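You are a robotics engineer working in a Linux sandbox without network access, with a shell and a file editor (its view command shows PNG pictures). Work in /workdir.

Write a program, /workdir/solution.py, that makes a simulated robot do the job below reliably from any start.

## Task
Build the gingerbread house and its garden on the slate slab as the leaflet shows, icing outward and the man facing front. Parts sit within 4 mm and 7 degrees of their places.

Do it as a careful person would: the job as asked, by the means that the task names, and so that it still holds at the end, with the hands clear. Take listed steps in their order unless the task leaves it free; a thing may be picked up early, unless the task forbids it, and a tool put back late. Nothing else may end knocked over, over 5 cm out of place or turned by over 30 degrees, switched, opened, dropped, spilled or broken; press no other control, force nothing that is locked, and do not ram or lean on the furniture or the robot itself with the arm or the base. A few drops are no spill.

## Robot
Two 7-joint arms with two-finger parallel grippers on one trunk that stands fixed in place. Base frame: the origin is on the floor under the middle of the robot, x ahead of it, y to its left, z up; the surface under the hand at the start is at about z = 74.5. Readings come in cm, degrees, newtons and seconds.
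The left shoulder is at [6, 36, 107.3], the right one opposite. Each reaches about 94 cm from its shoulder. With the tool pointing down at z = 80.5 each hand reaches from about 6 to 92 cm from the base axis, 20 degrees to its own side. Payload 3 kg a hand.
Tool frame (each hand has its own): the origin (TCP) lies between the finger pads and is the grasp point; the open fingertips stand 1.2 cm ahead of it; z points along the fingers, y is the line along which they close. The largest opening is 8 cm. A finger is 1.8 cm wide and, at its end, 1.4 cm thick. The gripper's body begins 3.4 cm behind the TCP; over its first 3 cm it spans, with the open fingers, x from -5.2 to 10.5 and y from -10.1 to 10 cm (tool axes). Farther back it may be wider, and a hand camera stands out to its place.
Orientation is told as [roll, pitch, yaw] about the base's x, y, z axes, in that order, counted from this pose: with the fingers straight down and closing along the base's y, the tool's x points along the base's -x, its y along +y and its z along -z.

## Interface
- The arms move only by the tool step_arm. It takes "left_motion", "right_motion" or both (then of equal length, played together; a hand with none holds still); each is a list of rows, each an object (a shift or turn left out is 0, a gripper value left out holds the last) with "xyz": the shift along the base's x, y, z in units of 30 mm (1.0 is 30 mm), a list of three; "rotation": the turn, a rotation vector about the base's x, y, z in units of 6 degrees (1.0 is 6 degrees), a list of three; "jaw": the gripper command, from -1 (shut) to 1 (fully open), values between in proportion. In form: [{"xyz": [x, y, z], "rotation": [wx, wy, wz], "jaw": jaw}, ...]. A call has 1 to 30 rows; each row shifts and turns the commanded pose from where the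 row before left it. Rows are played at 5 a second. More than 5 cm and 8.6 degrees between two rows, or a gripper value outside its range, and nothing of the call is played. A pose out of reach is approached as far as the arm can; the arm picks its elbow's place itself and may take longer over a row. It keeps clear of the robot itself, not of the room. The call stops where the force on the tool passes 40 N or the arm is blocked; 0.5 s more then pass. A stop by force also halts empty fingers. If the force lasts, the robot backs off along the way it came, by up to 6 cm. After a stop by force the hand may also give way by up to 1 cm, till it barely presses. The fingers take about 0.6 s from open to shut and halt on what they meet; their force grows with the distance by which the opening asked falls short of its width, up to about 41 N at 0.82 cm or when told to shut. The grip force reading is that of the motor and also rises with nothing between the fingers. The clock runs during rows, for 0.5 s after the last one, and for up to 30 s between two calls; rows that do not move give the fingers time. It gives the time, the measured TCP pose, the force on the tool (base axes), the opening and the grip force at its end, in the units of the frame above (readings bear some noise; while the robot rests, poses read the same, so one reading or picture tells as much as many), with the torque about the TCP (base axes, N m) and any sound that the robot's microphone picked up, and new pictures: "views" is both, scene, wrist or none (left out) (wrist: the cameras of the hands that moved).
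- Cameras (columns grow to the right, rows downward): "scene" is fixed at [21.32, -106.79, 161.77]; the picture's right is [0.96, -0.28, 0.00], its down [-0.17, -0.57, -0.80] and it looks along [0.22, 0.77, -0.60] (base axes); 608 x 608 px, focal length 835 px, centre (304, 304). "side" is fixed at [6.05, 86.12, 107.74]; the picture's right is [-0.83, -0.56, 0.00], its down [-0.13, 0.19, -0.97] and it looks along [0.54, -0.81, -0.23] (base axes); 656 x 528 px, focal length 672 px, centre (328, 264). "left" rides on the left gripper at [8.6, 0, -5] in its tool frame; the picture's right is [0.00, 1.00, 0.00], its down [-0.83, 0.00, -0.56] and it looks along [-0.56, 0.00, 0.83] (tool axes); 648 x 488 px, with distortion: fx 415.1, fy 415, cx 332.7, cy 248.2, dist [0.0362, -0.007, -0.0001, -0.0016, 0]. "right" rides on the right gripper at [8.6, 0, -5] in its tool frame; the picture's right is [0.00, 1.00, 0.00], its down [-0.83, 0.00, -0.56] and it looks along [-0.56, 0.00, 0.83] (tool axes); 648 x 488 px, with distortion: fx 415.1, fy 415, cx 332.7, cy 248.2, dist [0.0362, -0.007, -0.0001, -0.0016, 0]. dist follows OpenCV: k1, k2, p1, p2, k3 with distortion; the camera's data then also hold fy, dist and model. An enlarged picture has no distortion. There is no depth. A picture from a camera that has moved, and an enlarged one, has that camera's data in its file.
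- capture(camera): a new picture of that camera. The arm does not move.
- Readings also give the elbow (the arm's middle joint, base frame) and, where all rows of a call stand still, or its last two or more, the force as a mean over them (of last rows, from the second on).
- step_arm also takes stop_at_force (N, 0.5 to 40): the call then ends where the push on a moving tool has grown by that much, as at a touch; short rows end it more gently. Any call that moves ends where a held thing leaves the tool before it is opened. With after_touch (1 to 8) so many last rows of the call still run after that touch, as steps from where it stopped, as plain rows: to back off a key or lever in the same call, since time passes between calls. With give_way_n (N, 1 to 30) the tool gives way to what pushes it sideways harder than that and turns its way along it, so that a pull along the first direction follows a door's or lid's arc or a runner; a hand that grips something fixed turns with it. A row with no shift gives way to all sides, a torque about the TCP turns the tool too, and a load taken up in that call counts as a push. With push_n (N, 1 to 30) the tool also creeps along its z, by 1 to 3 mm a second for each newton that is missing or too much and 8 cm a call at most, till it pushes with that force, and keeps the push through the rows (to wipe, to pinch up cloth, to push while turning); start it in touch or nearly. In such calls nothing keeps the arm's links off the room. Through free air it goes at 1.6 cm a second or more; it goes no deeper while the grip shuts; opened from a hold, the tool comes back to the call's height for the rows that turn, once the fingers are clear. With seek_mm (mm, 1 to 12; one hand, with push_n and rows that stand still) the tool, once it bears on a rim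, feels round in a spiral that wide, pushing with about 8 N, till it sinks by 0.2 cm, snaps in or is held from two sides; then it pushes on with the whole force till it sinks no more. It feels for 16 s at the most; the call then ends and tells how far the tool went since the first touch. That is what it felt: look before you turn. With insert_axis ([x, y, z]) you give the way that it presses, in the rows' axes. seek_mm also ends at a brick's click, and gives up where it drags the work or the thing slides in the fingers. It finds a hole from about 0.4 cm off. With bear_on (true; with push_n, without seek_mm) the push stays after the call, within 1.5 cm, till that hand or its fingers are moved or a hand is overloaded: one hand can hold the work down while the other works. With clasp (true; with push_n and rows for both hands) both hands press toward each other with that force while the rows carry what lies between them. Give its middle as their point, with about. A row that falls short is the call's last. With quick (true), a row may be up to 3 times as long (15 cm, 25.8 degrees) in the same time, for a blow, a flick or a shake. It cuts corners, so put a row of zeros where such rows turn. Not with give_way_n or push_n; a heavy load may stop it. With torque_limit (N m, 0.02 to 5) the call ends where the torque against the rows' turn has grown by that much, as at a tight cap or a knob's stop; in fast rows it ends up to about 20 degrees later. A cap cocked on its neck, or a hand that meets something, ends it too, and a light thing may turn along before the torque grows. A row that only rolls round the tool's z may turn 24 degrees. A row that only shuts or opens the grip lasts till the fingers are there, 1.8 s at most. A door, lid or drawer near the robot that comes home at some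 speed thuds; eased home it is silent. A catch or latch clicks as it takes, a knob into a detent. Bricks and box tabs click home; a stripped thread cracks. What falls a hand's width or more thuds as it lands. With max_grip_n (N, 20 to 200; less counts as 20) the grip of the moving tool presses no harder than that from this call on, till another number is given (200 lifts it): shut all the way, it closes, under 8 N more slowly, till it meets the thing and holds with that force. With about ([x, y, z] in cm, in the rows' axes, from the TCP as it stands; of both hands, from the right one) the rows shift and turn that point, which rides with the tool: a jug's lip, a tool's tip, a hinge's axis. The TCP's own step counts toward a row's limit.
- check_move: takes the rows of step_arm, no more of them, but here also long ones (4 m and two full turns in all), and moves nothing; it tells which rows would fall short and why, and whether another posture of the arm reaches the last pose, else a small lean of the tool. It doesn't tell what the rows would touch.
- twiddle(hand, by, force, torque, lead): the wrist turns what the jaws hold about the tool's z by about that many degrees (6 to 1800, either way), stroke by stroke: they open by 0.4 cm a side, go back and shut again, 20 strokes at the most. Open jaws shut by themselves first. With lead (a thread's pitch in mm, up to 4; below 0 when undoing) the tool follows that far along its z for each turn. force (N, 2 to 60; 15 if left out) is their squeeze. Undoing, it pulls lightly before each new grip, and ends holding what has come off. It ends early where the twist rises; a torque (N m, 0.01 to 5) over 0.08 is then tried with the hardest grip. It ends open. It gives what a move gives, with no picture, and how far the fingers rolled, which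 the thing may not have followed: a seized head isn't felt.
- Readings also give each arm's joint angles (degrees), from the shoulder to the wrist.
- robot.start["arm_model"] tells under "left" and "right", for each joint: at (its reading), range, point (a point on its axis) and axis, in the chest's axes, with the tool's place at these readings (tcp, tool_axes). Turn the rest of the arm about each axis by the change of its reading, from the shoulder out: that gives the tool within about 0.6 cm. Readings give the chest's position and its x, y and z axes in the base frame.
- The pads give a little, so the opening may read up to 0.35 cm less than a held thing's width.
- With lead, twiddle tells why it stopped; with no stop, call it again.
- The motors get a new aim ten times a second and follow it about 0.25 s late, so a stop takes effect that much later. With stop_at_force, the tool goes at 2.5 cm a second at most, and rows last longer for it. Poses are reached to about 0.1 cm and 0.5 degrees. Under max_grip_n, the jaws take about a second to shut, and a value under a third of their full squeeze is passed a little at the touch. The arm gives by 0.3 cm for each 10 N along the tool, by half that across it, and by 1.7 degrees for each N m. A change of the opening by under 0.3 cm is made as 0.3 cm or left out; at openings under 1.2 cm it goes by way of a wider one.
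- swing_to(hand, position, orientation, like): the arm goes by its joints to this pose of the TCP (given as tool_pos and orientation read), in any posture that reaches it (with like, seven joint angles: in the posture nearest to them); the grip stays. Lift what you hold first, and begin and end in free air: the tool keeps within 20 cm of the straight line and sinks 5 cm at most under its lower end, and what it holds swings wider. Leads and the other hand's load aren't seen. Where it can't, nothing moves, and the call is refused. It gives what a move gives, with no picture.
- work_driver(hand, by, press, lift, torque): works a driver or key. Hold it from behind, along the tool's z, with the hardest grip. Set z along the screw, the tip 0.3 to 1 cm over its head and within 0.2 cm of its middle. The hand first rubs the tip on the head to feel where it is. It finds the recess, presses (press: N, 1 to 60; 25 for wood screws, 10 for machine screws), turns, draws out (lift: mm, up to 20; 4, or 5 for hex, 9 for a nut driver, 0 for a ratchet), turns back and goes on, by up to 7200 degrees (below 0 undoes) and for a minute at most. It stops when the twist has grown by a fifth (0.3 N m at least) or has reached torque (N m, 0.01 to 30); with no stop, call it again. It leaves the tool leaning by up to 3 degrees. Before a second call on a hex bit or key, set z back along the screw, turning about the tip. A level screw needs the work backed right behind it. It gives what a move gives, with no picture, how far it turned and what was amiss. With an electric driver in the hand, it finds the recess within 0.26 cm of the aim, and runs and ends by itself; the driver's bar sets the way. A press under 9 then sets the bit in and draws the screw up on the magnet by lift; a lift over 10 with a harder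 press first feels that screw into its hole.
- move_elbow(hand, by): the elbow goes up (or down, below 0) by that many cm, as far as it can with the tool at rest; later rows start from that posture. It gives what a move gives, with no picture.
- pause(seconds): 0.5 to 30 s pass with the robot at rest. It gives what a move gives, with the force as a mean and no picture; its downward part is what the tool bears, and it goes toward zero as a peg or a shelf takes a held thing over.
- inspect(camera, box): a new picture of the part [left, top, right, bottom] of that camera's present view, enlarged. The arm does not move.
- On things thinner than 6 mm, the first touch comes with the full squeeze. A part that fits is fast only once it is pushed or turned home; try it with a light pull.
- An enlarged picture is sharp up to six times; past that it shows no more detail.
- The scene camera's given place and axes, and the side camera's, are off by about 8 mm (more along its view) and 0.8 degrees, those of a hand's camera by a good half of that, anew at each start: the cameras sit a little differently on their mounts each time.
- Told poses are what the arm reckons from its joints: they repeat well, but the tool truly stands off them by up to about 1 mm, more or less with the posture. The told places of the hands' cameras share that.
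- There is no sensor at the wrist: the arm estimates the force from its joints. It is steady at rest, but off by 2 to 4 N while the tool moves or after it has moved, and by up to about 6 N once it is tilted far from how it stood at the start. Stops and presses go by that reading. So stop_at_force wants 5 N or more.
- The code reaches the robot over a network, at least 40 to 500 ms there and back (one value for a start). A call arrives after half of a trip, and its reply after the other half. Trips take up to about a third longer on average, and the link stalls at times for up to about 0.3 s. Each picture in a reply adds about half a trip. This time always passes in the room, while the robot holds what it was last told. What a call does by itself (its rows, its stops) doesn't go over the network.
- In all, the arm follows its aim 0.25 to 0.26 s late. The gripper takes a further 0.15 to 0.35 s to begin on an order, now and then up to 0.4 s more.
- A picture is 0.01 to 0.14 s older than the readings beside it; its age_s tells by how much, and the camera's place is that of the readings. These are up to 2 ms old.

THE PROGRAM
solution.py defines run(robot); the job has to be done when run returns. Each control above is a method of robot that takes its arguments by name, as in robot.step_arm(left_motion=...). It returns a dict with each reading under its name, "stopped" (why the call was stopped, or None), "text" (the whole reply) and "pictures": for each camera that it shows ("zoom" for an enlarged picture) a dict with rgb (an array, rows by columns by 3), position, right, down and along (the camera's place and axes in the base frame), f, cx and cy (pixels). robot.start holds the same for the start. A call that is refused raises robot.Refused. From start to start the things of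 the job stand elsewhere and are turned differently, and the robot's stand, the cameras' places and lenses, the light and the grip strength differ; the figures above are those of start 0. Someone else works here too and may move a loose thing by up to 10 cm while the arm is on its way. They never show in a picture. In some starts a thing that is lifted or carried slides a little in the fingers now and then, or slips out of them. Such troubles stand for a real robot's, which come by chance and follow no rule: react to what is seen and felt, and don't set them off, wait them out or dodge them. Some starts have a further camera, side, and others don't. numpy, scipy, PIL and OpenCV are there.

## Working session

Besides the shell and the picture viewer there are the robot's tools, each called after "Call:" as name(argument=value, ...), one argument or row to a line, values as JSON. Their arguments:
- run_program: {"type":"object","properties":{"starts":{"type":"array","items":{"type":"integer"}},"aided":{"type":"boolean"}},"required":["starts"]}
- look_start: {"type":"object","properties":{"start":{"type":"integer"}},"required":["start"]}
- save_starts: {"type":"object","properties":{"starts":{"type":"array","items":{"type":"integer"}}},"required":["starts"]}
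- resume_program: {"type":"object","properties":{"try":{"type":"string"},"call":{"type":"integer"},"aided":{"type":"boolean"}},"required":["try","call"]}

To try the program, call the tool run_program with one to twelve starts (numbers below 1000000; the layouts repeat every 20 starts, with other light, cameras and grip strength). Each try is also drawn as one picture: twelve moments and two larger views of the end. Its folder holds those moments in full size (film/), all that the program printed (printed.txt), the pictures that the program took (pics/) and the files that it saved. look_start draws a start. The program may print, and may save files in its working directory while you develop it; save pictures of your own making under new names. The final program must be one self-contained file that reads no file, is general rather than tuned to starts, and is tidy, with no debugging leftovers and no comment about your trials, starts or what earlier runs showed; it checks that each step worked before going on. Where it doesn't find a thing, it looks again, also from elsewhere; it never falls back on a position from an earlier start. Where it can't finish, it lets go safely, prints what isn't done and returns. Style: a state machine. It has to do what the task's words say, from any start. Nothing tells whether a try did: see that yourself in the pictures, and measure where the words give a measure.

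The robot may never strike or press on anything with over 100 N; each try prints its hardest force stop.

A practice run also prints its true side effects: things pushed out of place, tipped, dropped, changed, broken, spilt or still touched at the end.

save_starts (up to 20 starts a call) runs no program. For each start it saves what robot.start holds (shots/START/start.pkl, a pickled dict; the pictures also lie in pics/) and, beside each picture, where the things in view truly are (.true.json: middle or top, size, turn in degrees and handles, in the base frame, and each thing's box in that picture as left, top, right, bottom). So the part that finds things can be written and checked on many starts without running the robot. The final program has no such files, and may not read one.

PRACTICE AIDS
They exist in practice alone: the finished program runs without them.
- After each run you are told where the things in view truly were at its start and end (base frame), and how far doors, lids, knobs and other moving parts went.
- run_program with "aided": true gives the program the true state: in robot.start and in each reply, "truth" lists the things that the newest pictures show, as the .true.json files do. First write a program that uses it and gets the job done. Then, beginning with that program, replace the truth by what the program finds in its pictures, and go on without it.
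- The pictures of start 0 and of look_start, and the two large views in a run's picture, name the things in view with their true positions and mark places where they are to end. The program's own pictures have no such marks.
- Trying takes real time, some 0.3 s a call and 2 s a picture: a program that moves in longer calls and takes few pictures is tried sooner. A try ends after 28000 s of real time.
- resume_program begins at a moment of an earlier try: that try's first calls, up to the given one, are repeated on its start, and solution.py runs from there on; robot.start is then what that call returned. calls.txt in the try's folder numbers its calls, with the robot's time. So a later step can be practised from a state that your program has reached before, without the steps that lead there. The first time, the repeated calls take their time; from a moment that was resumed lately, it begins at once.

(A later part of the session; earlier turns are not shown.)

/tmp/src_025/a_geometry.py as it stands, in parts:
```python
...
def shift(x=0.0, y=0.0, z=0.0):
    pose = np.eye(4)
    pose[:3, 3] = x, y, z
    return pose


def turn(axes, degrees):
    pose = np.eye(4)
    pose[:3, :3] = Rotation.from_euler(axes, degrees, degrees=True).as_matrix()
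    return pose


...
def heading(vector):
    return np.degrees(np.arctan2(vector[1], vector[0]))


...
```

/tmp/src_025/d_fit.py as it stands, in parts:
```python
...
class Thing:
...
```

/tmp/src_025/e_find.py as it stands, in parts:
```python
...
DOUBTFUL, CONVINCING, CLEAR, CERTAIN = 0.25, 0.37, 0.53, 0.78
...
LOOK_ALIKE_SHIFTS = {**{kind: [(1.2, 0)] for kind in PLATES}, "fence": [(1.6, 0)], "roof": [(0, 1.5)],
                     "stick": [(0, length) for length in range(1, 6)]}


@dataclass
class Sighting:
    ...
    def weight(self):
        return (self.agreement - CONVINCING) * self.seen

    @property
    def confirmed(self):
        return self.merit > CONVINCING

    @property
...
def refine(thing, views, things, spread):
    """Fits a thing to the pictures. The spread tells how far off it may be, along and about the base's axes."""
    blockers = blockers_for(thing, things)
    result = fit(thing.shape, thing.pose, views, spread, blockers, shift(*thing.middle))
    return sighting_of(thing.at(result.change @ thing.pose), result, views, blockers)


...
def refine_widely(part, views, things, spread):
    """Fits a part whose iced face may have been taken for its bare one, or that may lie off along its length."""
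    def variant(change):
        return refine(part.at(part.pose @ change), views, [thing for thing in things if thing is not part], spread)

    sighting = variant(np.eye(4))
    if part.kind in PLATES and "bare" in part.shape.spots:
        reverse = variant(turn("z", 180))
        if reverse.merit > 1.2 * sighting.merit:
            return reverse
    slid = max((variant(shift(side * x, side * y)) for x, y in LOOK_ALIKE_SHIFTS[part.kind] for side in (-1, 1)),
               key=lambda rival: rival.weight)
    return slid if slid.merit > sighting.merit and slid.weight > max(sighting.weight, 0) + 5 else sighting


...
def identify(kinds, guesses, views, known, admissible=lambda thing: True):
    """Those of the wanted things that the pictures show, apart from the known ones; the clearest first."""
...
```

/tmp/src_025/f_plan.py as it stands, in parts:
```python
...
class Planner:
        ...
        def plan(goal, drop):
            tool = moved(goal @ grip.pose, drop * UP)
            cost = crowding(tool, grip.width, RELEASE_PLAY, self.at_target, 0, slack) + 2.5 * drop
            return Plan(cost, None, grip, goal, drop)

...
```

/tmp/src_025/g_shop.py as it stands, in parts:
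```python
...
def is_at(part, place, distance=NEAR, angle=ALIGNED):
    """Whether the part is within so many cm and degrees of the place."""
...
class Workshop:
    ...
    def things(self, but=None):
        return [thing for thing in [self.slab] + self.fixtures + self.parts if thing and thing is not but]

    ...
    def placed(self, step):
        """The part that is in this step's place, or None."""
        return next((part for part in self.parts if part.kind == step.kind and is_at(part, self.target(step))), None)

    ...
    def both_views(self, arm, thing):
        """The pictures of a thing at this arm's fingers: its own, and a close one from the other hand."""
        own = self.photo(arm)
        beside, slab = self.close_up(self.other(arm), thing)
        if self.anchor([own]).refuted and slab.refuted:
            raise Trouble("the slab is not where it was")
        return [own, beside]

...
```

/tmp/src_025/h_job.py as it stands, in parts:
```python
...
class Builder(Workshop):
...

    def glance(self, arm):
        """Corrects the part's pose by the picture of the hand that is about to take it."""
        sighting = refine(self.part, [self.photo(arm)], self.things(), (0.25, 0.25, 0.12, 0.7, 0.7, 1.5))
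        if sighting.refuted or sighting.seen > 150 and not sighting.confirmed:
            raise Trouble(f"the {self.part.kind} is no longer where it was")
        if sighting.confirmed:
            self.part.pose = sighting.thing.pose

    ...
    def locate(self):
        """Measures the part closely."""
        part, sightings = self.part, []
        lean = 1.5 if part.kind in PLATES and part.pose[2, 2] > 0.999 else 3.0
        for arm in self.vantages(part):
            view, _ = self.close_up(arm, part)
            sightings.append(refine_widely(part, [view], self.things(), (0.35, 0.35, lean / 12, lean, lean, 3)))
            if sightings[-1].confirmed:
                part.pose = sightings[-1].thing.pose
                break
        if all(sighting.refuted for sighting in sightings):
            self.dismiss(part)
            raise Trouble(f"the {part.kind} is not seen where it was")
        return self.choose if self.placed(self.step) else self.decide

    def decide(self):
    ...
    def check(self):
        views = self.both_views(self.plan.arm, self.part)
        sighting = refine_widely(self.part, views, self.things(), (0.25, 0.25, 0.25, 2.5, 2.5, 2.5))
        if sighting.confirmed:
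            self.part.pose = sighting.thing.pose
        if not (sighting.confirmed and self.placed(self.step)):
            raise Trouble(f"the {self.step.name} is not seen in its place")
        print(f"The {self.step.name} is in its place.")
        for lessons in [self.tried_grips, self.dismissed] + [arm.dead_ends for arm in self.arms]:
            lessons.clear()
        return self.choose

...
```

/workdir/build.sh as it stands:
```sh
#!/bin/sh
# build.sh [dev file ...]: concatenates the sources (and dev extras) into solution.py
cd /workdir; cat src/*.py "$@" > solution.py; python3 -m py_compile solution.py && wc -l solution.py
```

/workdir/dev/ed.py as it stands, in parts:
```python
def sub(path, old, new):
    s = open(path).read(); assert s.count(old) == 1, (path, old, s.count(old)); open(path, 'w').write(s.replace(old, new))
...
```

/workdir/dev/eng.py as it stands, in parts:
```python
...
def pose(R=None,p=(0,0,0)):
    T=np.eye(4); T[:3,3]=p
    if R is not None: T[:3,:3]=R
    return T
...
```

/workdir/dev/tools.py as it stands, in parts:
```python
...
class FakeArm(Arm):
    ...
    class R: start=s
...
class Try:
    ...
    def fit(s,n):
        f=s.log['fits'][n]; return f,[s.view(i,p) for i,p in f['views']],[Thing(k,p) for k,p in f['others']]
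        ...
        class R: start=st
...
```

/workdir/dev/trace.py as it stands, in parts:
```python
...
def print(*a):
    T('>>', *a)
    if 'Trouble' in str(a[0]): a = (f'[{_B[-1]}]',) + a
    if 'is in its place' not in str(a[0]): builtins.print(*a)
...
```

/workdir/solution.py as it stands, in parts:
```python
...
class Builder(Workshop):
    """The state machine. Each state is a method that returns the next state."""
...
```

```bash
cd /workdir; export PYTHONPATH=dev:/tmp:$PYTHONPATH; python3 - <<'E'
from ed import *
sub('src/e_find.py','''                     "stick": [(0, length) for length in range(1, 6)]}
''','''                     "stick": [(0, length) for length in range(1, 6)]}
TWINS = {"door gable": "plain gable", "plain gable": "door gable"}
''')
sub('src/e_find.py','''        return (self.agreement - CONVINCING) * self.seen

''','''        return (self.agreement - CONVINCING) * self.seen

    def outweighs(self, rival):
        return self.weight > max(rival.weight, 0) + 5

''')
sub('src/e_find.py','slid.merit > sighting.merit and slid.weight > max(sighting.weight, 0) + 5 else','slid.merit > sighting.merit and slid.outweighs(sighting) else')
sub('src/h_job.py','''    def glance(self, arm):
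''','''    def examine(self, views, spread):
        """Corrects the part's pose by close pictures. A gable that proves to be the other one swaps names with it."""
        part, others = self.part, self.things(but=self.part)
        sighting = refine_widely(part, views, others, spread)
        twin = part.kind in TWINS and refine(Thing(TWINS[part.kind], sighting.thing.pose), views, others, spread)
        if twin and twin.outweighs(sighting):
            sighting = twin
            for thing in self.parts:
                thing.kind = TWINS.get(thing.kind, thing.kind)
        if sighting.confirmed:
            part.pose = sighting.thing.pose
        return sighting

    def glance(self, arm):
''')
sub('src/h_job.py','''        part, sightings = self.part, []
''','''        part, kind, sightings = self.part, self.part.kind, []
''')
sub('src/h_job.py','''            sightings.append(refine_widely(part, [view], self.things(), (0.35, 0.35, lean / 12, lean, lean, 3)))
            if sightings[-1].confirmed:
                part.pose = sightings[-1].thing.pose
                break
''','''            sightings.append(self.examine([view], (0.35, 0.35, lean / 12, lean, lean, 3)))
            if sightings[-1].confirmed:
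                break
''')
sub('src/h_job.py','''        return self.choose if self.placed(self.step) else self.decide
''','''        return self.choose if self.placed(self.step) or part.kind != kind else self.decide
''')
sub('src/h_job.py','''        views = self.both_views(self.plan.arm, self.part)
        sighting = refine_widely(self.part, views, self.things(), (0.25, 0.25, 0.25, 2.5, 2.5, 2.5))
        if sighting.confirmed:
            self.part.pose = sighting.thing.pose
        if not''','''        sighting = self.examine(self.both_views(self.plan.arm, self.part), (0.25, 0.25, 0.25, 2.5, 2.5, 2.5))
        if not''')
E
cat > /tmp/t2.py <<'E'
from tools import *
runs=sorted(glob.glob('/workdir/runs/026_*')+glob.glob('/workdir/runs/02[04]_*'))[::-1]
for d in runs[int(sys.argv[1])::2]:
    n=d.split('/')[-1]; R=Try(n)
    k=[i for i,f in enumerate(R.log['fits']) if len(f.get('kinds',[]))==13][0]
    f,V,O=R.fit(k); P=[Thing(*x) for x in f['found']]
    if n.startswith('026'):
        P=P[:-2]+[Thing('door gable',shift(45.7,24.5,75.3)@turn('z',-85)),Thing('plain gable',shift(53.7,25.2,75.3)@turn('z',-85))]
    F=identify(f['kinds'],laid_out,V,O)
    odd=[(t.kind,t.pose[:3,3].round(1),round(heading(t.pose[:3,0]))) for t in F if not any(p.kind==t.kind and is_at(t,p.pose,1,15) for p in P)]
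    print(n,len(P),len(F),odd,[round(float(refine(t,V,O,(0.5,.5,.3,.5,.5,4)).merit),2) for t in F if 'gable' in t.kind],flush=True)
E
(OMP_NUM_THREADS=1 python3 /tmp/t2.py 0 > /tmp/o0 & OMP_NUM_THREADS=1 python3 /tmp/t2.py 1 > /tmp/o1; wait); cat /tmp/o0 /tmp/o1
```

```text
026_start114 13 13 [] [0.39, 0.37]
024_start56 13 13 [] [0.58, 0.56]
024_start52 13 13 [] [0.47, 0.34]
020_start42 13 13 [] [0.58, 0.49]
020_start40 13 13 [] [0.55, 0.53]
020_start38 13 13 [] [0.55, 0.53]
020_start36 13 13 [] [0.45, 0.44]
020_start34 13 13 [] [0.63, 0.59]
020_start32 13 13 [] [0.55, 0.4]
024_start58 13 13 [] [0.58, 0.57]
024_start55 13 13 [] [0.49, 0.46]
020_start43 13 13 [('stick', array([ 49. , -32. ,  76.6]), 178)] [0.54, 0.53]
020_start41 13 13 [] [0.6, 0.59]
020_start39 13 13 [] [0.53, 0.46]
020_start37 13 13 [] [0.5, 0.49]
020_start35 13 13 [] [0.47, 0.42]
020_start33 13 13 [] [0.61, 0.51]
```

```bash
cd /workdir; ./build.sh; cp solution.py /tmp/final_026.py; cp -r src /tmp/src_026; cat > /tmp/swap.py <<'E'

_survey0 = Builder.survey
def survey(self):
    nxt = _survey0(self)
    for t in self.parts: t.kind = TWINS.get(t.kind, t.kind)
    return nxt
Builder.survey = survey
E
./build.sh dev/trace.py /tmp/swap.py
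```

```text
2347 solution.py
2467 solution.py
```

Call:
run_program(
  starts=[114,110,107],
)

```text
start 114: the program ran to its end; ended at 952 s after 627 calls; force stops 0; side effects: none; picture: runs/027_start114/film.png
truly, at the start (base frame, cm): slate slab middle [38.4, -2.9, 75.6], turned -87.0 degrees; gingerbread wall middle [31.3, 23.3, 78.3], turned -85.0 degrees; gingerbread door gable middle [45.7, 24.5, 80.9], turned -85.0 degrees; short biscuit tree middle [30.3, 34.8, 78.3], turned -85.0 degrees; tall biscuit tree middle [44.8, 36.0, 79.3], turned -85.0 degrees; gingerbread roof middle [35.5, -27.5, 76.4], turned -93.0 degrees; gingerbread wall middle [38.2, 23.9, 78.3], turned -85.0 degrees; gingerbread plain gable middle [53.7, 25.2, 80.9], turned -85.0 degrees; short biscuit tree middle [37.3, 35.4, 78.3], turned -85.0 degrees; tall biscuit tree middle [52.8, 36.6, 79.3], turned -85.0 degrees; gingerbread roof middle [32.4, -44.8, 76.4], turned -74.0 degrees; gingerbread man middle [53.4, -28.9, 78.6], turned -93.0 degrees; chocolate biscuit fence middle [52.9, -38.9, 77.0], turned -93.0 degrees; candy stick middle [46.7, -33.6, 76.6], turned -1.0 degrees; gingerbread leaflet middle [76.3, 0.9, 87.8], turned -94.0 degrees; first biscuit board middle [42.4, 28.3, 75.3], turned -85.0 degrees
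truly, at the end (base frame, cm): slate slab middle [38.4, -2.9, 75.6], turned -87.0 degrees; gingerbread wall middle [40.7, 1.7, 78.9], turned -177.0 degrees; gingerbread door gable middle [36.5, -3.0, 81.5], turned -87.0 degrees; short biscuit tree middle [42.9, -13.9, 78.9], turned -87.0 degrees; tall biscuit tree middle [42.9, -13.9, 79.9], turned -177.0 degrees; gingerbread roof middle [41.1, -6.4, 85.6], turned -87.0 degrees; gingerbread wall middle [41.1, -7.3, 78.9], turned 3.0 degrees; gingerbread plain gable middle [45.4, -2.6, 81.5], turned 93.0 degrees; short biscuit tree middle [41.8, 8.6, 78.9], turned 93.0 degrees; tall biscuit tree middle [41.9, 8.5, 79.9], turned -177.0 degrees; gingerbread roof middle [40.7, 0.8, 85.6], turned -87.0 degrees; gingerbread man middle [31.0, 5.3, 79.2], turned -87.0 degrees; chocolate biscuit fence middle [31.9, -11.7, 77.6], turned 93.0 degrees; candy stick middle [40.9, -2.8, 87.7], turned 93.0 degrees; second biscuit board middle [42.1, -34.3, 75.4], turned -93.0 degrees; first biscuit board middle [42.5, 28.3, 75.3], turned -85.0 degrees
truly, parts that move: pink mailer front wall turns from 90 (shut) to 0 (open) degrees: 0 at the start, 0 to 0 on the way, 0 at the end; pink mailer left front ear turns from 90 (shut) to 0 (open) degrees: -0 at the start, -0 to -0 on the way, -0 at the end
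The house and its garden are built.

start 110: the program ran to its end; ended at 1022 s after 658 calls; force stops 0; side effects: none; picture: runs/027_start110/film.png
truly, at the start (base frame, cm): slate slab middle [50.4, -1.8, 75.6], turned -99.0 degrees; gingerbread wall middle [39.2, 25.5, 78.3], turned -86.0 degrees; gingerbread door gable middle [53.6, 26.6, 80.9], turned -86.0 degrees; short biscuit tree middle [38.3, 36.9, 78.3], turned -86.0 degrees; tall biscuit tree middle [52.8, 38.0, 79.3], turned -86.0 degrees; gingerbread roof middle [44.0, -31.7, 76.4], turned -85.0 degrees; gingerbread wall middle [46.1, 26.0, 78.3], turned -86.0 degrees; gingerbread plain gable middle [61.6, 27.2, 80.9], turned -86.0 degrees; short biscuit tree middle [45.3, 37.5, 78.3], turned -86.0 degrees; tall biscuit tree middle [60.7, 38.6, 79.3], turned -86.0 degrees; gingerbread roof middle [41.6, -44.3, 76.4], turned -178.0 degrees; gingerbread man middle [62.0, -30.7, 78.6], turned -85.0 degrees; chocolate biscuit fence middle [62.8, -40.6, 77.0], turned -85.0 degrees; candy stick middle [55.9, -36.2, 76.6], turned 4.0 degrees; first biscuit board middle [50.3, 30.3, 75.3], turned -86.0 degrees; second biscuit board middle [51.5, -37.6, 75.4], turned -85.0 degrees
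truly, at the end (base frame, cm): slate slab middle [50.4, -1.8, 75.6], turned -99.0 degrees; gingerbread wall middle [53.6, 2.3, 78.9], turned 171.0 degrees; gingerbread door gable middle [48.3, -1.4, 81.5], turned -99.0 degrees; short biscuit tree middle [52.5, -13.5, 78.9], turned -99.0 degrees; tall biscuit tree middle [52.5, -13.5, 79.9], turned 171.0 degrees; gingerbread roof middle [52.2, -5.7, 85.6], turned 81.0 degrees; gingerbread wall middle [52.1, -6.6, 78.9], turned -9.0 degrees; gingerbread plain gable middle [57.3, -2.9, 81.5], turned 81.0 degrees; short biscuit tree middle [56.1, 8.7, 78.9], turned -100.0 degrees; tall biscuit tree middle [56.1, 8.7, 79.9], turned -9.0 degrees; gingerbread roof middle [53.3, 1.4, 85.6], turned 81.0 degrees; gingerbread man middle [44.9, 7.7, 79.2], turned -99.0 degrees; chocolate biscuit fence middle [42.1, -9.0, 77.6], turned 81.0 degrees; candy stick middle [52.8, -2.1, 87.7], turned -99.0 degrees; second biscuit board middle [51.5, -37.6, 75.4], turned -85.0 degrees
[carry] Trouble: the roof slipped out of the fingers
The house and its garden are built.

start 107: the program ran to its end; ended at 1120 s after 740 calls; force stops 0; side effects: none; picture: runs/027_start107/film.png
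truly, at the start (base frame, cm): slate slab middle [38.5, -4.8, 75.6], turned -89.0 degrees; gingerbread wall middle [31.0, 21.2, 78.3], turned -91.0 degrees; gingerbread door gable middle [45.5, 20.9, 80.9], turned -91.0 degrees; short biscuit tree middle [31.2, 32.7, 78.3], turned -91.0 degrees; tall biscuit tree middle [45.7, 32.4, 79.3], turned -91.0 degrees; gingerbread roof middle [27.6, -29.7, 76.4], turned -5.0 degrees; gingerbread wall middle [38.0, 21.1, 78.3], turned -91.0 degrees; gingerbread plain gable middle [53.5, 20.8, 80.9], turned -91.0 degrees; short biscuit tree middle [38.2, 32.6, 78.3], turned -91.0 degrees; tall biscuit tree middle [53.7, 32.3, 79.3], turned -91.0 degrees; gingerbread roof middle [37.7, -44.6, 76.4], turned -28.0 degrees; gingerbread man middle [53.7, -34.4, 78.6], turned -98.0 degrees; chocolate biscuit fence middle [52.3, -44.3, 77.0], turned -98.0 degrees; candy stick middle [46.6, -38.5, 76.6], turned -8.0 degrees; gingerbread leaflet middle [75.4, -7.3, 87.8], turned -87.0 degrees; first biscuit board middle [42.5, 25.0, 75.3], turned -91.0 degrees
truly, at the end (base frame, cm): slate slab middle [38.5, -4.8, 75.6], turned -89.0 degrees; gingerbread wall middle [40.9, -0.2, 78.9], turned -179.0 degrees; gingerbread door gable middle [36.4, -4.8, 81.5], turned -90.0 degrees; short biscuit tree middle [42.6, -16.0, 78.9], turned -89.0 degrees; tall biscuit tree middle [42.5, -16.0, 79.9], turned -179.0 degrees; gingerbread roof middle [40.9, -1.2, 85.6], turned -89.0 degrees; gingerbread wall middle [41.0, -9.3, 78.9], turned 1.0 degrees; gingerbread plain gable middle [45.5, -4.7, 81.5], turned 91.0 degrees; short biscuit tree middle [42.3, 6.5, 78.9], turned 90.0 degrees; tall biscuit tree middle [42.4, 6.6, 79.9],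 turned 0.0 degrees; gingerbread roof middle [41.0, -8.3, 85.6], turned 91.0 degrees; gingerbread man middle [31.4, 3.6, 79.2], turned -89.0 degrees; chocolate biscuit fence middle [31.5, -13.3, 77.6], turned 91.0 degrees; candy stick middle [41.1, -4.7, 87.7], turned 91.0 degrees; second biscuit board middle [41.9, -38.8, 75.4], turned -98.0 degrees
[reach] Trouble: the left arm finds no clear way
The house and its garden are built.
```

```bash
cd /workdir; ./build.sh; grep -n -B22 -A40 "no clear way" runs/027_start107/trace.txt | cut -c1-190 | grep -v "fit#.* slab"; grep -c . runs/027_start1*/trace.txt; grep -h "STOP\|SHORT\|force\|REFUSED" runs/027_*/trace.txt | cut -c1-220
```

```text
2347 solution.py
189-   REFUSED swing_to it found no way there; nothing moved
190-   REFUSED swing_to it found no way there; nothing moved
191-   REFUSED swing_to it found no way there; nothing moved
192-   REFUSED swing_to it found no way there; nothing moved
193-   REFUSED swing_to it found no way there; nothing moved
194-   REFUSED swing_to it found no way there; nothing moved
195-   REFUSED swing_to it found no way there; nothing moved
196-   REFUSED swing_to it found no way there; nothing moved
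197-   REFUSED swing_to it found no way there; nothing moved
198-   REFUSED swing_to it found no way there; nothing moved
199-   REFUSED swing_to it found no way there; nothing moved
200-   REFUSED swing_to it found no way there; nothing moved
201-   REFUSED swing_to it found no way there; nothing moved
202-   REFUSED swing_to it found no way there; nothing moved
203-   REFUSED swing_to it found no way there; nothing moved
204-   REFUSED swing_to it found no way there; nothing moved
205-   REFUSED swing_to it found no way there; nothing moved
206-   REFUSED swing_to it found no way there; nothing moved
207-   REFUSED swing_to it found no way there; nothing moved
208-   REFUSED swing_to it found no way there; nothing moved
209-   REFUSED swing_to it found no way there; nothing moved
210-   REFUSED swing_to it found no way there; nothing moved
211:>> Trouble: the left arm finds no clear way
212-recover [left roof] call 323 t 430.9 real 609
213-search [left roof] call 324 t 430.9 real 612
218-   fit#87 door gable v[72, 73, 74, 75] agree 0.38 seen 385 [ 0.03  0.02 -0.02  0.   -0.17 -0.06]
219-   fit#88 plain gable v[72, 73, 74, 75] agree 0.55 seen 216 [-0.02 -0.04 -0.12 -0.16 -0.15 -0.31]
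220-   fit#89 tall tree v[72, 73, 74, 75] agree 0.30 seen 5 [ 0.07 -0.02 -0.01 -0.03 -0.42  0.22]
221-   fit#90 tall tree v[72, 73, 74, 75] agree 0.56 seen 13 [-0.32  0.04 -0.03  0.22  0.62  0.01]
222-   fit#91 man v[72, 73, 74, 75] agree 0.51 seen 361 [ 0.13 -0.08 -0.05 -0.23 -0.45  0.44]
223-   fit#92 short tree v[72, 73, 74, 75] agree 0.00 seen 0 [0. 0. 0. 0. 0. 0.]
224-   fit#93 short tree v[72, 73, 74, 75] agree 0.00 seen 0 [0. 0. 0. 0. 0. 0.]
225-   fit#94 fence v[72, 73, 74, 75] agree 0.57 seen 199 [ 0.14 -0.13  0.07 -0.07  0.04  0.99]
226-   fit#95 stick v[72, 73, 74, 75] agree 0.41 seen 410 [-0.05 -0.02  0.46  0.89 -0.14  0.49]
227-   fit#96 roof v[72, 73, 74, 75] agree 0.54 seen 1099 [ 0.11 -0.1  -0.16  0.72 -0.5   0.22]
228-   fit#97 roof v[72, 73, 74, 75] agree 0.51 seen 1120 [ 0.01  0.04 -0.08  0.06  0.88  0.03]
229-choose [left roof] call 342 t 465.5 real 646
230-locate [left roof] call 342 t 465.5 real 646
232-   fit#99 roof v[77] agree 0.73 seen 393 [-0.   -0.04 -0.03 -0.05 -0.1   0.02]
233-decide [left roof] call 345 t 473.6 real 656
234-   transfer left [0.78 0.   2.28] w 1.7 tilt 34 5 drop 0.05 cost 2.8 1s
235-reach [left roof] call 345 t 473.6 real 658
236-   fit#100 roof v[78] agree 0.69 seen 419 [ 0.08  0.22  0.02 -0.19  0.28 -0.03]
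237-grasp [left roof] call 356 t 490.9 real 673
238-   fit#101 roof v[79] agree 0.65 seen 261 [-0.01  0.   -0.02 -0.03 -0.15 -0.04]
239-   closed 1.63
240-lift [left roof] call 360 t 495.4 real 681
241-carry [left roof] call 361 t 500.0 real 684
242-   setting left [ 0.78 -0.    2.28] w 1.63 tilt 34 5 drop 0.05 cost 0.1 0s
245-   fit#104 roof v[80, 82] agree 0.71 seen 454 tool [ 0.02  0.02  0.01 -0.04 -0.56  0.07]
246-align [left roof] call 374 t 520.8 real 720
247-insert [left roof] call 375 t 522.9 real 722
250-   fit#107 roof v[83, 85] agree 0.70 seen 448 tool [ 0.02  0.    0.04  0.04 -0.08 -0.01]
251-release [left roof] call 381 t 527.8 real 734
runs/027_start107/trace.txt:496
runs/027_start110/trace.txt:460
runs/027_start114/trace.txt:416
   REFUSED swing_to it found no way there; nothing moved
   REFUSED swing_to it found no way there; nothing moved
   REFUSED swing_to it found no way there; nothing moved
   REFUSED swing_to it found no way there; nothing moved
   REFUSED swing_to it found no way there; nothing moved
   REFUSED swing_to it found no way there; nothing moved
   REFUSED swing_to it found no way there; nothing moved
   REFUSED swing_to it found no way there; nothing moved
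   REFUSED swing_to it found no way there; nothing moved
   REFUSED swing_to it found no way there; nothing moved
   REFUSED swing_to it found no way there; nothing moved
   REFUSED swing_to it found no way there; nothing moved
   REFUSED swing_to it found no way there; nothing moved
   REFUSED swing_to it found no way there; nothing moved
   REFUSED swing_to it found no way there; nothing moved
   REFUSED swing_to it found no way there; nothing moved
   REFUSED swing_to it found no way there; nothing moved
   REFUSED swing_to it found no way there; nothing moved
   REFUSED swing_to it found no way there; nothing moved
   REFUSED swing_to it found no way there; nothing moved
   REFUSED swing_to it found no way there; nothing moved
   REFUSED swing_to it found no way there; nothing moved
   REFUSED swing_to it found no way there; nothing moved
   REFUSED swing_to it found no way there; nothing moved
   REFUSED swing_to it found no way there; nothing moved
   REFUSED swing_to it found no way there; nothing moved
   REFUSED swing_to it found no way there; nothing moved
   REFUSED swing_to it found no way there; nothing moved
   REFUSED swing_to it found no way there; nothing moved
   REFUSED swing_to it found no way there; nothing moved
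   REFUSED swing_to it found no way there; nothing moved
   REFUSED swing_to it found no way there; nothing moved
   REFUSED swing_to it found no way there; nothing moved
   REFUSED swing_to it found no way there; nothing moved
   REFUSED swing_to it found no way there; nothing moved
   REFUSED swing_to it found no way there; nothing moved
   REFUSED swing_to it found no way there; nothing moved
   REFUSED swing_to it found no way there; nothing moved
   REFUSED swing_to it found no way there; nothing moved
   REFUSED swing_to it found no way there; nothing moved
   REFUSED swing_to it found no way there; nothing moved
   REFUSED swing_to it found no way there; nothing moved
   REFUSED swing_to it found no way there; nothing moved
   REFUSED swing_to it found no way there; nothing moved
   REFUSED swing_to it found no way there; nothing moved
   REFUSED swing_to it found no way there; nothing moved
   REFUSED swing_to it found no way there; nothing moved
   REFUSED swing_to it found no way there; nothing moved
   REFUSED swing_to it found no way there; nothing moved
   REFUSED swing_to it found no way there; nothing moved
   REFUSED swing_to it found no way there; nothing moved
   REFUSED swing_to it found no way there; nothing moved
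   REFUSED swing_to it found no way there; nothing moved
   REFUSED swing_to it found no way there; nothing moved
   REFUSED swing_to it found no way there; nothing moved
   REFUSED swing_to it found no way there; nothing moved
   STOP right stopped (right hand): the held thing left the tool; the commanded pose is now the measured [] [-0.3, 0.5, 1.4] left to go [8.43 8.2  3.07] w 0.0
   STOP right stopped in row 3 (right hand): the force on the tool changed by as much as was asked; the  [] [-0.9, 0.5, 1.1] left to go [-0.05 -0.02 -0.38] w 0.92
   STOP right stopped in row 3 (right hand): the force on the tool changed by as much as was asked; the  [] [0.3, 0.4, 2.6] left to go [-0.08 -0.06 -0.44] w 0.9
```

```bash
cd /workdir; cat src/f_plan.py
```

```text
# ---------------------------------------------------------------- planning

PICK_TILT, PLACE_TILT = 60.0, 50.0
STAND_OFF = 13.0
LINK_ROOM = 2.5
BOARD_CLEARANCE = TABLE_HEIGHT + 1.8
# Ways out from among the things: the shift and the turn for each cm of height.
STRAIGHT_UP = np.r_[UP, 0, 0, 0]
SLANTWISE = STRAIGHT_UP + np.random.default_rng(0).normal(size=(40, 6)) * (0.3, 0.3, 0, 1.5, 1.5, 0)

# Grips across a plate's edges: the middle (x, z), the closing line's angle from x, and the width.
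EDGE_GRIPS = {"wall": [(x, 3.0, 90, 6.0) for x in (-5.55, -2.5, 0, 2.5, 5.55)],
              "door gable": [(side * 3.8, 2.4, 0, 4.8) for side in (-1, 1)] + [(0, 7.8, 90, 6.8)]
              + [(side * 5.85, 3.52, 90, 7.05) for side in (-1, 1)],
              "plain gable": [(side * 5.85, 3.52, 90, 7.05) for side in (-1, 1)],
              "short tree": [(0, 3.0, 90, 6.0), (0, 0.5, 0, 5.6), (0, 2.7, 0, 4.6), (0, 4.6, 0, 3.6)],
              "tall tree": [(0, 0.5, 0, 5.6), (0, 2.7, 0, 4.6), (0, 4.6, 0, 3.6)],
              "man": [(0, 3.95, 0, 4.88), (0, 5.5, 0, 2.2), (0, 0.25, 0, 3.8)],
              "fence": [(0, 1.3, 0, 6.4), (0, 2.0, 0, 6.4)] + [(x, 1.7, 90, 3.4) for x in (-0.8, 0.8)]}
# Ways to set the pads on a grip's middle, with a cost: deep, by their tips, by their corners, and a little aslant.
EDGE_HOLDS = [(turn("x", roll) @ shift(aside, 0, -back), cost + abs(roll) / 8) for roll in (0, -7, 7)
              for aside, back, cost in ((0, 0, 0), (0, 0.35, 0.15), (0, 0.65, 0.6), (0, 0.95, 1.2), (0, 1.05, 2.0),
                                        (0.5, 0.92, 1.7), (-0.5, 0.92, 1.7), (0.5, 1.04, 2.4), (-0.5, 1.04, 2.4))]
KNOB_HOLDS = [(shift(z=-back), cost) for back, cost in ((0.6, 0), (0.85, 0.3), (1.1, 0.9))]


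def skins(things):
    return np.concatenate([apply(thing.pose, thing.shape.skin) for thing in things] + [np.zeros((0, 3))])


def opening_for(width, play):
    return round(min(width + play, FULL_OPENING), 1)


@dataclass(eq=False)
class Grip:
    """The tool's pose in a part's frame, the width between the pads, and how poor a hold it is."""
    kind: str
    pose: np.ndarray
    width: float
    cost: float = 0.0

    def resembles(self, other):
        return (np.abs(self.pose - other.pose) < (0.3, 0.3, 0.3, 0.9)).all()

    @cached_property
    def fits(self):
        """Whether the fingers get there, and meet the part first where they are meant to."""
        skin = SHAPES[self.kind].skin
        way_in = np.array([self.pose @ shift(z=-back) for back in (0, 1.5, 3)])
        return (room(finger_solids(round(self.width + 0.4, 1)), self.pose, skin, 0.2) > 0
                and room(finger_solids(opening_for(self.width, GRASP_PLAY)), way_in, skin, 0.3).min() > 0.2)


def grip_centres(kind):
    """Poses whose y is a line to close along, with the width there, a cost, and the ways to set the pads on it."""
    body = SHAPES[kind].solids[0]
    if kind == "stick":
        for y in (0, -3, 3):
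            yield shift(y=y) @ turn("z", 90), 1.0, abs(y) / 2, [(shift(z=-0.8), 0)]
        return
    pad = np.mgrid[-0.8:0.81:0.2, -0.8:0.81:0.2].reshape(2, -1).T
    for point in np.mgrid[-5.6:5.7:0.8, -6.6:11:0.6].reshape(2, -1).T:
        depth = -outline_distance(body.outline, np.r_[[point], pad + point])
        if (depth > 0).mean() > 0.35 and depth[0] < 2.1:
            cost = 2 * (depth <= 0).mean() + abs(point[0]) / 4 + 0.5 * max(0, 1.8 - depth[0]) + 2 * (kind == "roof")
            centre = body.pose @ shift(*point, (body.low + body.high) / 2) @ inverse(FACING)
            yield centre, THICKNESS, cost, [(shift(z=-0.25), 0)]
    for x, z, angle, width in EDGE_GRIPS.get(kind, []):
        yield shift(x, 0, z) @ turn("y", angle) @ turn("z", 90), width, 1.8 + abs(x) / 4, EDGE_HOLDS
    if kind == "roof":
        for y in (0, -3.5, 3.5):
            yield shift(0, y, THICKNESS / 2) @ turn("z", 90), 7.2, 1.8 + abs(y) / 4, EDGE_HOLDS
        for angle in (0, 90):
            yield shift(z=THICKNESS + 0.8) @ turn("z", angle), 1.7, 0, KNOB_HOLDS


@lru_cache(maxsize=None)
def grips(kind):
    """All grips that keep the hand's body off the part itself."""
    shape, found = SHAPES[kind], []
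    points = np.r_[shape.solids[0].corners, few(shape.skin, 100)]
    rounds = np.array([turn("y", angle) @ turn("z", flip) @ FINGERS_DOWN
                       for angle in range(0, 360, 15) for flip in (0, 180)])
    for centre, width, cost, holds in grip_centres(kind):
        for hold, extra in holds:
            poses = centre @ rounds @ hold
            found += [Grip(kind, pose, width, cost + extra + 2.5 * (0.4 - spare))
                      for pose, spare in zip(poses, room(HAND_BODY, poses, points, 0.4)) if spare > 0.25]
    return found


def equivalents(kind, pose):
    """The poses in which a part looks the same."""
    if kind == "stick":
        return [pose @ turn("z", flip) @ turn("y", roll) for flip in (0, 180) for roll in range(0, 360, 15)]
    return [pose, pose @ turn("z", 180)] if kind in ("roof", "short tree", "tall tree", "fence") else [pose]


def slant(tools, limit):
    """A cost for how far the tool is from pointing down; steep beyond the limit, and soon infinite."""
    tilts = np.degrees(np.arccos(np.clip(-tools[..., 2, 2], -1, 1)))
    return np.where(tilts < limit + 14, tilts ** 2 / 2500 + np.maximum(tilts - limit, 0) / 2.5, np.inf)


def floor_under(part):
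    return min(lowest(part.shape.solids, part.pose), TABLE_HEIGHT + BOARD_THICKNESS + 0.3)


def crowding(tool, width, play, points, floor, slack=0.0):
    """A cost for how little room the hand has, shut at this pose and open on its way there; infinite for none."""
    def too_tight():
        return fingers + slack <= 0.07 or body + slack <= 0.3

    way_in = np.array([tool @ shift(z=-back) for back in (0.0, 1.5, APPROACH)])
    opened, shut = (finger_solids(opening_for(width, extra)) for extra in (play, 0))
    body, fingers = lowest(HAND_BODY, tool) - BOARD_CLEARANCE + 0.8, lowest(opened, tool) - floor
    if not too_tight():
        body = min(body, room(HAND_BODY, way_in, points, 1.2).min())
    if not too_tight():
        fingers = min(fingers, room(opened, way_in, points, 0.4).min(), room(shut, tool, points, 0.4))
    return np.inf if too_tight() else 2.5 * (1.2 - body) + 3 * (0.4 - fingers)


def posture(arm, tool, around):
    """Joint angles that reach the pose with the arm clear of the points, or None."""
    joints = arm.chain.solve(tool)
    return joints if joints is not None and arm.chain.link_room(joints, around) > LINK_ROOM else None


def strain(arm, tool, rise, around):
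    """A cost for how near the arm is to its limits at this pose and above it; infinite where it cannot get there."""
    cost = 0.0
    for pose in (tool, moved(tool, rise * UP), tool @ shift(z=-APPROACH)):
        joints = posture(arm, pose, around)
        failures = sum(np.less(gap(pose, dead_end), (3, 20)).all() for dead_end in arm.dead_ends)
        if joints is None or failures > 1:
            return np.inf
        cost = max(cost, max(AT_EASE - arm.chain.ease(joints), 0) / 8 + abs(joints[2]) / 100 + 2 * failures)
    return cost


def arm_gap(arm, joints, other, other_joints):
    (a, a_radii), (b, b_radii) = arm.chain.spheres(joints), other.chain.spheres(other_joints)
    return (np.linalg.norm(a[:, None] - b, axis=2) - a_radii[:, None] - b_radii).min()


@dataclass
class Plan:
    """A hand and its grip; where the part goes to, and how far above that it is let go."""
    cost: float = np.inf
    arm: Arm = None
    grip: Grip = None
    goal: np.ndarray = None
    drop: float = 0.0

    def __bool__(self):
        return bool(self.cost < np.inf)

    def plus(self, cost):
        return replace(self, cost=self.cost + cost)


def cheapest(plans):
    return min(plans, key=lambda plan: plan.cost, default=Plan())


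class Planner:
    """Chooses hands and grips for one part among the other things, and avoids grips that have failed."""

    def __init__(self, arms, part, target, rise, others, failures):
        self.arms, self.part, self.rise, self.others = arms, part, rise, others
        self.goals = equivalents(part.kind, target)
        self.around = skins(others)
        self.at_part, self.at_target = (self.around[np.linalg.norm(self.around - pose[:3, 3], axis=1) < 30]
                                        for pose in (part.pose, target))
        self.grips = grips(part.kind)
        self.poses = np.array([grip.pose for grip in self.grips])
        self.costs = np.array([grip.cost + 1.5 * sum(map(grip.resembles, failures)) for grip in self.grips])
        self.pick_slants = slant(part.pose @ self.poses, PICK_TILT)
        self.place_slants = np.min([slant(goal @ self.poses, PLACE_TILT) for goal in self.goals], axis=0)
        self.floor = floor_under(part)
        self.fitting, self.setting = lru_cache(None)(self.fitting), lru_cache(None)(self.setting)

    def taking(self, index):
        """A plan for each hand that can take the part where it lies with the grip of this number."""
        grip = self.grips[index]
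        tool = self.part.pose @ grip.pose
        cost = crowding(tool, grip.width, GRASP_PLAY, self.at_part, self.floor)
        if cost == np.inf or not grip.fits:
            return []
        cost += self.costs[index] + self.pick_slants[index]
        plans = [Plan(cost + np.linalg.norm(tool[:3, 3] - arm.chain.shoulder) / 60, arm, grip) for arm in self.arms]
        return list(filter(None, (plan.plus(strain(plan.arm, tool, 3, self.around)) for plan in plans)))

    def fitting(self, grip, slack=0.0):
        """Plans for how a hand with this grip has room at the part's place."""
        def plan(goal, drop):
            tool = moved(goal @ grip.pose, drop * UP)
            cost = crowding(tool, grip.width, RELEASE_PLAY, self.at_target, 0, slack) + 2.5 * drop
            return Plan(cost, None, grip, goal, drop)

        slants = slant(np.array(self.goals) @ grip.pose, PLACE_TILT + 40 * slack)
        plans = [cheapest(plan(self.goals[i], drop) for drop in (0.05, 0.35)).plus(slants[i])
                 for i in np.argsort(slants)[:6] if slants[i] < np.inf]
        return list(filter(None, plans))

    def setting(self, arm, grip, slack=0.0):
        """The best way for this hand and grip to set the part in its place."""
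        return cheapest(replace(plan, arm=arm).plus(strain(arm, plan.goal @ grip.pose, self.rise, self.around))
                        for plan in self.fitting(grip, slack))

    def transfer(self):
        """The best plan by which one hand takes the part and sets it in."""
        best, bounds = Plan(), self.costs + self.pick_slants + self.place_slants
        for index in np.argsort(bounds):
            if bounds[index] + 0.6 >= best.cost:
                break
            best = cheapest([best] + [self.setting(plan.arm, plan.grip).plus(plan.cost) for plan in self.taking(index)])
        return best

    @cached_property
    def takings(self):
        """All plans to take the part, the best first."""
        plans = [plan for index in np.flatnonzero(self.pick_slants < np.inf) for plan in self.taking(index)]
        return sorted(plans, key=lambda plan: plan.cost)

    def fetch(self):
        """The best plan to take the part, only to put it down again."""
        return cheapest(self.takings)

    def relay(self):
        """The best plan to take the part such that the other hand can take it over and set it in."""
        tried, plans = [], []
        for plan in self.takings:
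            if not any(plan.arm is earlier.arm and plan.grip.resembles(earlier.grip) for earlier in tried):
                tried.append(plan)
                plans += filter(None, [plan.plus(self.handover(plan.arm, plan.grip).cost)])
            if len(plans) == 8 or len(tried) == 40:
                break
        return cheapest(plans)

    def handover(self, giver, held, meeting=None):
        """The best plan for the other hand to take the part over; its goal is where the hands meet."""
        taker = next(arm for arm in self.arms if arm is not giver)
        skin = few(hand_skin(opening_for(held.width, RELEASE_PLAY)), 700)
        skin = np.concatenate([apply(held.pose @ shift(z=-back), skin) for back in (0, 5)])
        options, bounds = [], self.costs + self.place_slants
        apart = self.poses[:, :3, 2] @ held.pose[:3, 2] < 0.4
        for index in (i for i in np.argsort(bounds) if apart[i] and bounds[i] < np.inf):
            grip = self.grips[index]
            way_in = np.array([grip.pose @ shift(z=-back) for back in (0, 4, 8)])
            if len(options) < 40 and self.fitting(grip, 0.0) and grip.fits:
                spare = room(HAND_BODY + finger_solids(opening_for(grip.width, GRASP_PLAY)), way_in, skin, 2.0).min()
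                if spare > 0.6 and self.setting(taker, grip):
                    options.append(self.setting(taker, grip).plus(self.costs[index] + 2 - spare))
        for plan in sorted(options, key=lambda plan: plan.cost)[:12]:
            for pose in self.meetings(giver, held, plan.grip) if meeting is None else [meeting]:
                if self.can_meet(pose, (giver, held), (taker, plan.grip)):
                    return replace(plan, goal=pose)
        return Plan()

    def meetings(self, giver, held, grip):
        """Poses of the part in which both hands come slantwise from above, each from its own side."""
        a, b = held.pose[:3, 2], grip.pose[:3, 2]
        up, across = -unit(a + b), unit(b - a) * giver.chain.outward
        level = inverse(frame(np.cross(across, up), across, up, self.part.shape.middle))
        middle = self.goals[0][:3, 3]
        for height, ahead, aside, yaw in product((11, 17, 24), (0, 8), (0, -14, 14), (0, -35, 35, -70, 70)):
            yield shift(middle[0] + ahead, aside, TABLE_HEIGHT + height) @ turn("z", yaw) @ level

    def can_meet(self, pose, *hands):
        """Whether both hands reach the part there, with room around them and between the arms."""
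        postures = []
        for arm, grip in hands:
            tools = np.array([pose @ grip.pose @ shift(z=-back) for back in (0, STAND_OFF)])
            postures.append([posture(arm, tool, self.around) for tool in tools])
            if (any(joints is None for joints in postures[-1]) or lowest(HAND_BODY, tools[0]) < BOARD_CLEARANCE + 1.5
                    or room(HAND_BODY + finger_solids(FULL_OPENING), tools, self.around, 2).min() < 2):
                return False
        return (room(self.part.shape.solids, pose, self.around, 2) >= 2
                and all(arm_gap(hands[0][0], postures[0][i], hands[1][0], postures[1][1 - i]) > 3.5 for i in (0, 1)))


def grounded(part, around):
    """The part as it comes to lie on the table, a board or the slab; None where the ground is not flat."""
    pose, solids = part.pose, part.shape.solids
    if part.kind in PLATES:
        normal = pose[:3, 1] * np.sign(pose[2, 1])
        tilt = unit(np.cross(normal, UP)) * np.degrees(np.arccos(min(normal[2], 1)))
        pose = shift(*part.middle) @ twist(np.r_[0, 0, 0, tilt]) @ shift(*-part.middle) @ pose
    for ground in TABLE_HEIGHT + np.array([0, BOARD_THICKNESS, SLAB_THICKNESS]):
        laid = moved(pose, (ground - lowest(solids, pose)) * UP)
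        if ground < lowest(solids, part.pose) + 0.4 and room(solids, moved(laid, 0.3 * UP), around, 0.3) > 0.2:
            return part.at(laid)
    return None


def is_in_the_open(part, arms, around):
    """Whether a hand can take the part with room to spare."""
    options, floor = grips(part.kind), floor_under(part)
    tools = part.pose @ np.array([grip.pose for grip in options])
    for index in np.flatnonzero(slant(tools, 21) < np.inf):
        grip, tool = options[index], tools[index]
        if (crowding(tool, grip.width, GRASP_PLAY, around, floor) < 1.2 and grip.fits
                and any(strain(arm, tool, 3, around) < 2 for arm in arms)):
            return True
    return False


def presses(part, arms, around):
    """Plans to set the shut fingers on top of the part, the best first."""
    spots = part.shape.spots[part.shape.colour]
    points = apply(part.pose, spots[spots[:, 1] @ part.pose[2, :3] > 0.6, 0])
    points = points[np.argsort(np.linalg.norm(points - part.middle, axis=1))]
    plans = []
    for point, yaw, tilt in product(points[::1 + len(points) // 7], range(0, 360, 20), (0, 25, -25, 45, -45, 58, -58)):
        tool = shift(*point) @ turn("yz", (tilt, yaw)) @ FINGERS_DOWN @ shift(z=-1.2)
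        tool = moved(tool, (point[2] - lowest(finger_solids(0), tool)) * UP)
        cost = crowding(tool, 0, 0, around, TABLE_HEIGHT) + slant(tool, 90) + np.linalg.norm(point - part.middle) / 2
        if cost < np.inf:
            grip = Grip(part.kind, inverse(part.pose) @ tool, 0)
            plans += filter(None, [Plan(cost + strain(arm, tool, 0, around), arm, grip) for arm in arms])
    return sorted(plans, key=lambda plan: plan.cost)


def dragging(part, arms, slab, others):
    """A plan to draw a lying part, under the shut fingers, by the shortest way to where it can be taken."""
    around, solids = skins(others), part.shape.solids
    around = around[np.linalg.norm(around - part.middle, axis=1) < 35]
    plans = [] if part.kind in PLATES and abs(part.pose[2, 1]) < 0.2 else presses(part, arms, around)
    least_room = min(room(solids, moved(part.pose, 0.2 * UP), around, 0.2), 0.15) - 0.1
    foremost = min(apply(inverse(slab.pose), part.middle)[1], -8)
    moves = product((3, 5, 8, 12), range(0, 360, 30), (0, 30, -30, 60, -60, 90, -90)) if plans else []
    for distance, way, yaw in sorted(moves, key=lambda move: move[0] + abs(move[2]) / 15):
        step = np.r_[distance * turn("z", way)[:3, 0], yaw * UP]
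        poses = np.array([advanced(shift(*part.middle), share * step) @ shift(*-part.middle) @ part.pose
                          for share in np.linspace(0, 1, 2 + int(distance + abs(yaw) / 15))[1:]])
        if (apply(inverse(slab.pose), part.middle + step[:3])[1] < foremost
                or room(solids, shift(z=0.2) @ poses, around, 0.2).min() < least_room):
            continue
        end = grounded(part.at(poses[-1]), around)
        for plan in plans[:60] if end and is_in_the_open(end, arms, around) else []:
            tools = poses @ plan.grip.pose
            if (all(crowding(tool, 0, 0, around, TABLE_HEIGHT) < 2.5 for tool in tools[::-1])
                    and is_steady(plan.arm, part.pose @ plan.grip.pose, tools[-1], around)):
                return replace(plan, goal=poses[-1])
    return Plan()


def is_steady(arm, start, end, around):
    """Whether the arm gets from one pose to the other in a straight line without a change of its posture."""
    first = arm.chain.solve(start)
    last = arm.chain.follow(end, first)
    return (arm.chain.ease(last) > JOINT_MARGIN and np.abs(last - first).max() < 110
            and arm.chain.clears_column(last) and arm.chain.link_room(last, around) > LINK_ROOM)


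def way_out(part, others):
    """The direction in which the part comes free most easily."""
    ways = [UP] + [unit((x, y, 1)) for x, y in arc(0, 0, 1, count=6)]
    around = skins(others)
    spare = [room(part.shape.solids, np.array([moved(part.pose, way * far) for far in (1, 2, 3, 4)]), around, 0.3).sum()
             for way in ways]
    return ways[0 if spare[0] > max(spare) - 1.0 else np.argmax(spare)]


def stations(arm, other, centre, others, directions):
    """Those of the camera's distances, azimuths and elevations that are within reach and clear."""
    around = skins(others)
    for direction in directions:
        tool = looking(centre, *direction)
        joints = posture(arm, tool, around)
        if (joints is not None and tool[0, 3] > 18 and arm_gap(arm, joints, other, other.joints) > 5
                and room(HAND_BODY + finger_solids(FULL_OPENING), tool, around, 4) >= 4):
            yield tool, joints


def viewpoints(arm, other, thing, others, descent):
    """Tool poses from which the arm's camera sees the thing well, now and after a descent; the best first."""
    spots = np.concatenate([few(spots, 60 if colour == thing.shape.colour else 12)
                            for colour, spots in thing.shape.spots.items() if colour != "bare"])
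    points, normals = apply(thing.pose, spots[:, 0]), spots[:, 1] @ thing.pose[:3, :3].T
    standing, centre = blockers_for(thing, others), thing.middle - descent / 2 * UP

    def visibility(eye, lower):
        sight = unit(eye - points + lower)
        shown = np.clip((sight * normals).sum(1), 0, 0.7)
        for solid, pose in standing + [(solid, moved(pose, -lower)) for solid, pose in other.solids()]:
            shown[solid.hides(apply(inverse(pose), points - lower + 0.3 * sight), apply(inverse(pose), eye))] = 0
        return shown.mean()

    found, other_sight = [], unit((other.pose @ CAMERA_PLACE)[:3, 3] - thing.middle)
    for tool, joints in stations(arm, other, centre, others + [thing],
                                 product((28, 36), range(0, 360, 20), (25, 40, 55, 75))):
        eye = (tool @ CAMERA_PLACE)[:3, 3]
        effort = np.linalg.norm(eye - centre) / 200 + np.abs(joints - arm.joints).max() / 800
        sameness = 0.3 * (unit(eye - centre) @ other_sight) ** 2 if other.held else 0
        found.append((min(visibility(eye, lower * UP) for lower in {0, descent}) * (1 - effort - sameness), tool))
    return [tool for _, tool in sorted(found, key=lambda option: -option[0])]


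def routes(arm, other, goal, others, floor):
    """Clear ways to the goal, the lowest first: up to one pose, by the joints to another, and down."""
    around = skins(others)
    load = [(HAND_BODY + finger_solids(round(arm.opening, 1)), np.eye(4))]
    load += [(arm.held.shape.solids, arm.in_hand)] if arm.held else []

    def apart(joints):
        return arm_gap(arm, joints, other, other.joints)

    def spare(tool):
        return min(room(solids, tool @ pose, around, 2.5) for solids, pose in load)

    def clear(tool, joints):
        return (all(lowest(solids, tool @ pose) > floor + 2 for solids, pose in load) and spare(tool) >= 2.5
                and apart(joints) > least_gap and arm.chain.link_room(joints, around) > LINK_ROOM)

    def climb(foot, seed, way):
        least_room, least_ease = min(spare(foot), 0.8) - 0.1, min(arm.chain.ease(seed), 3)
        least_apart = min(apart(seed) - 0.5, 2.5)
        for height in (0, 3, 6, 10, 14, 19, 25) if way is STRAIGHT_UP else (1.5, 3, 4.5, 6, 8, 10, 12, 14, 17, 20):
            tool = advanced(foot, height * way)
            joints = arm.chain.follow(tool, seed) if height else seed
            if height and (arm.chain.ease(joints) < least_ease or np.abs(joints - seed).max() > 45
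                           or apart(joints) < least_apart or way is not STRAIGHT_UP and spare(tool) < least_room):
                return
            if clear(tool, joints):
                yield height, tool, joints
            seed = joints

    def ladder(foot, seed):
        rungs = []
        for way in [STRAIGHT_UP, *SLANTWISE]:
            top = max((tool[2, 3] for _, tool, _ in rungs), default=0)
            if top > TABLE_HEIGHT + 19:
                break
            rungs += [rung for rung in climb(foot, seed, way) if rung[1][2, 3] > top]
        return rungs

    final, least_gap = arm.chain.solve(goal), min(1.5, apart(arm.joints) - 0.5)
    if final is None or apart(final) < 3:
        return
    for (_, start, first), (_, end, last) in sorted(product(ladder(arm.aim, arm.joints), ladder(goal, final)),
                                                    key=lambda pair: pair[0][0] + pair[1][0]):
        count = int(gap(start, end)[0] / 2 + np.abs(last - first).max() / 10) + 1
        if all(clear(arm.chain.forward(joints)[0], joints) for joints in np.linspace(first, last, count + 2)[1:-1]):
            yield start, end, last


def free_spots(arm, slab, others):
    """Tool poses that have the held part just above the table or a board; open places that both arms reach first."""
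    around, part = skins(others), arm.held
    load = [(HAND_BODY + finger_solids(FULL_OPENING), np.eye(4)), (part.shape.solids, arm.in_hand)]
    spots = []
    for x, y in product(range(-9, 21, 2), range(-39, 40, 3)):
        point = slab.middle + (x, y, 0)
        distances = np.linalg.norm(around[:, :2] - point[:2], axis=1)
        ground = around[distances < 1, 2].max(initial=TABLE_HEIGHT)
        if ground < TABLE_HEIGHT + BOARD_THICKNESS + 0.2:
            edge, tall = (distances[around[:, 2] > ground + height].min(initial=15) for height in (0.3, 4))
            far_reach = np.linalg.norm(np.abs(point[:2]) + np.abs(arm.chain.shoulder[:2]) * (-1, 1))
            spots.append((min(edge, 6) + 0.4 * tall - max(far_reach - 66, 0) / 1.5, np.r_[point[:2], ground]))
    for (_, spot), yaw in product(sorted(spots, key=lambda spot: -spot[0]), (0, 45, -45, 90, -90)):
        tool = shift(*spot) @ turn("z", yaw) @ shift(*-part.middle) @ arm.pose
        tool = moved(tool, UP * (spot[2] + 1.6 - min(lowest(solids, tool @ pose) for solids, pose in load)))
        if (all(room(solids, tool @ pose, around, 1.5) >= 1.5 for solids, pose in load)
                and strain(arm, tool, 2, around) < 2):
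            yield moved(tool, 1.5 * UP)
```

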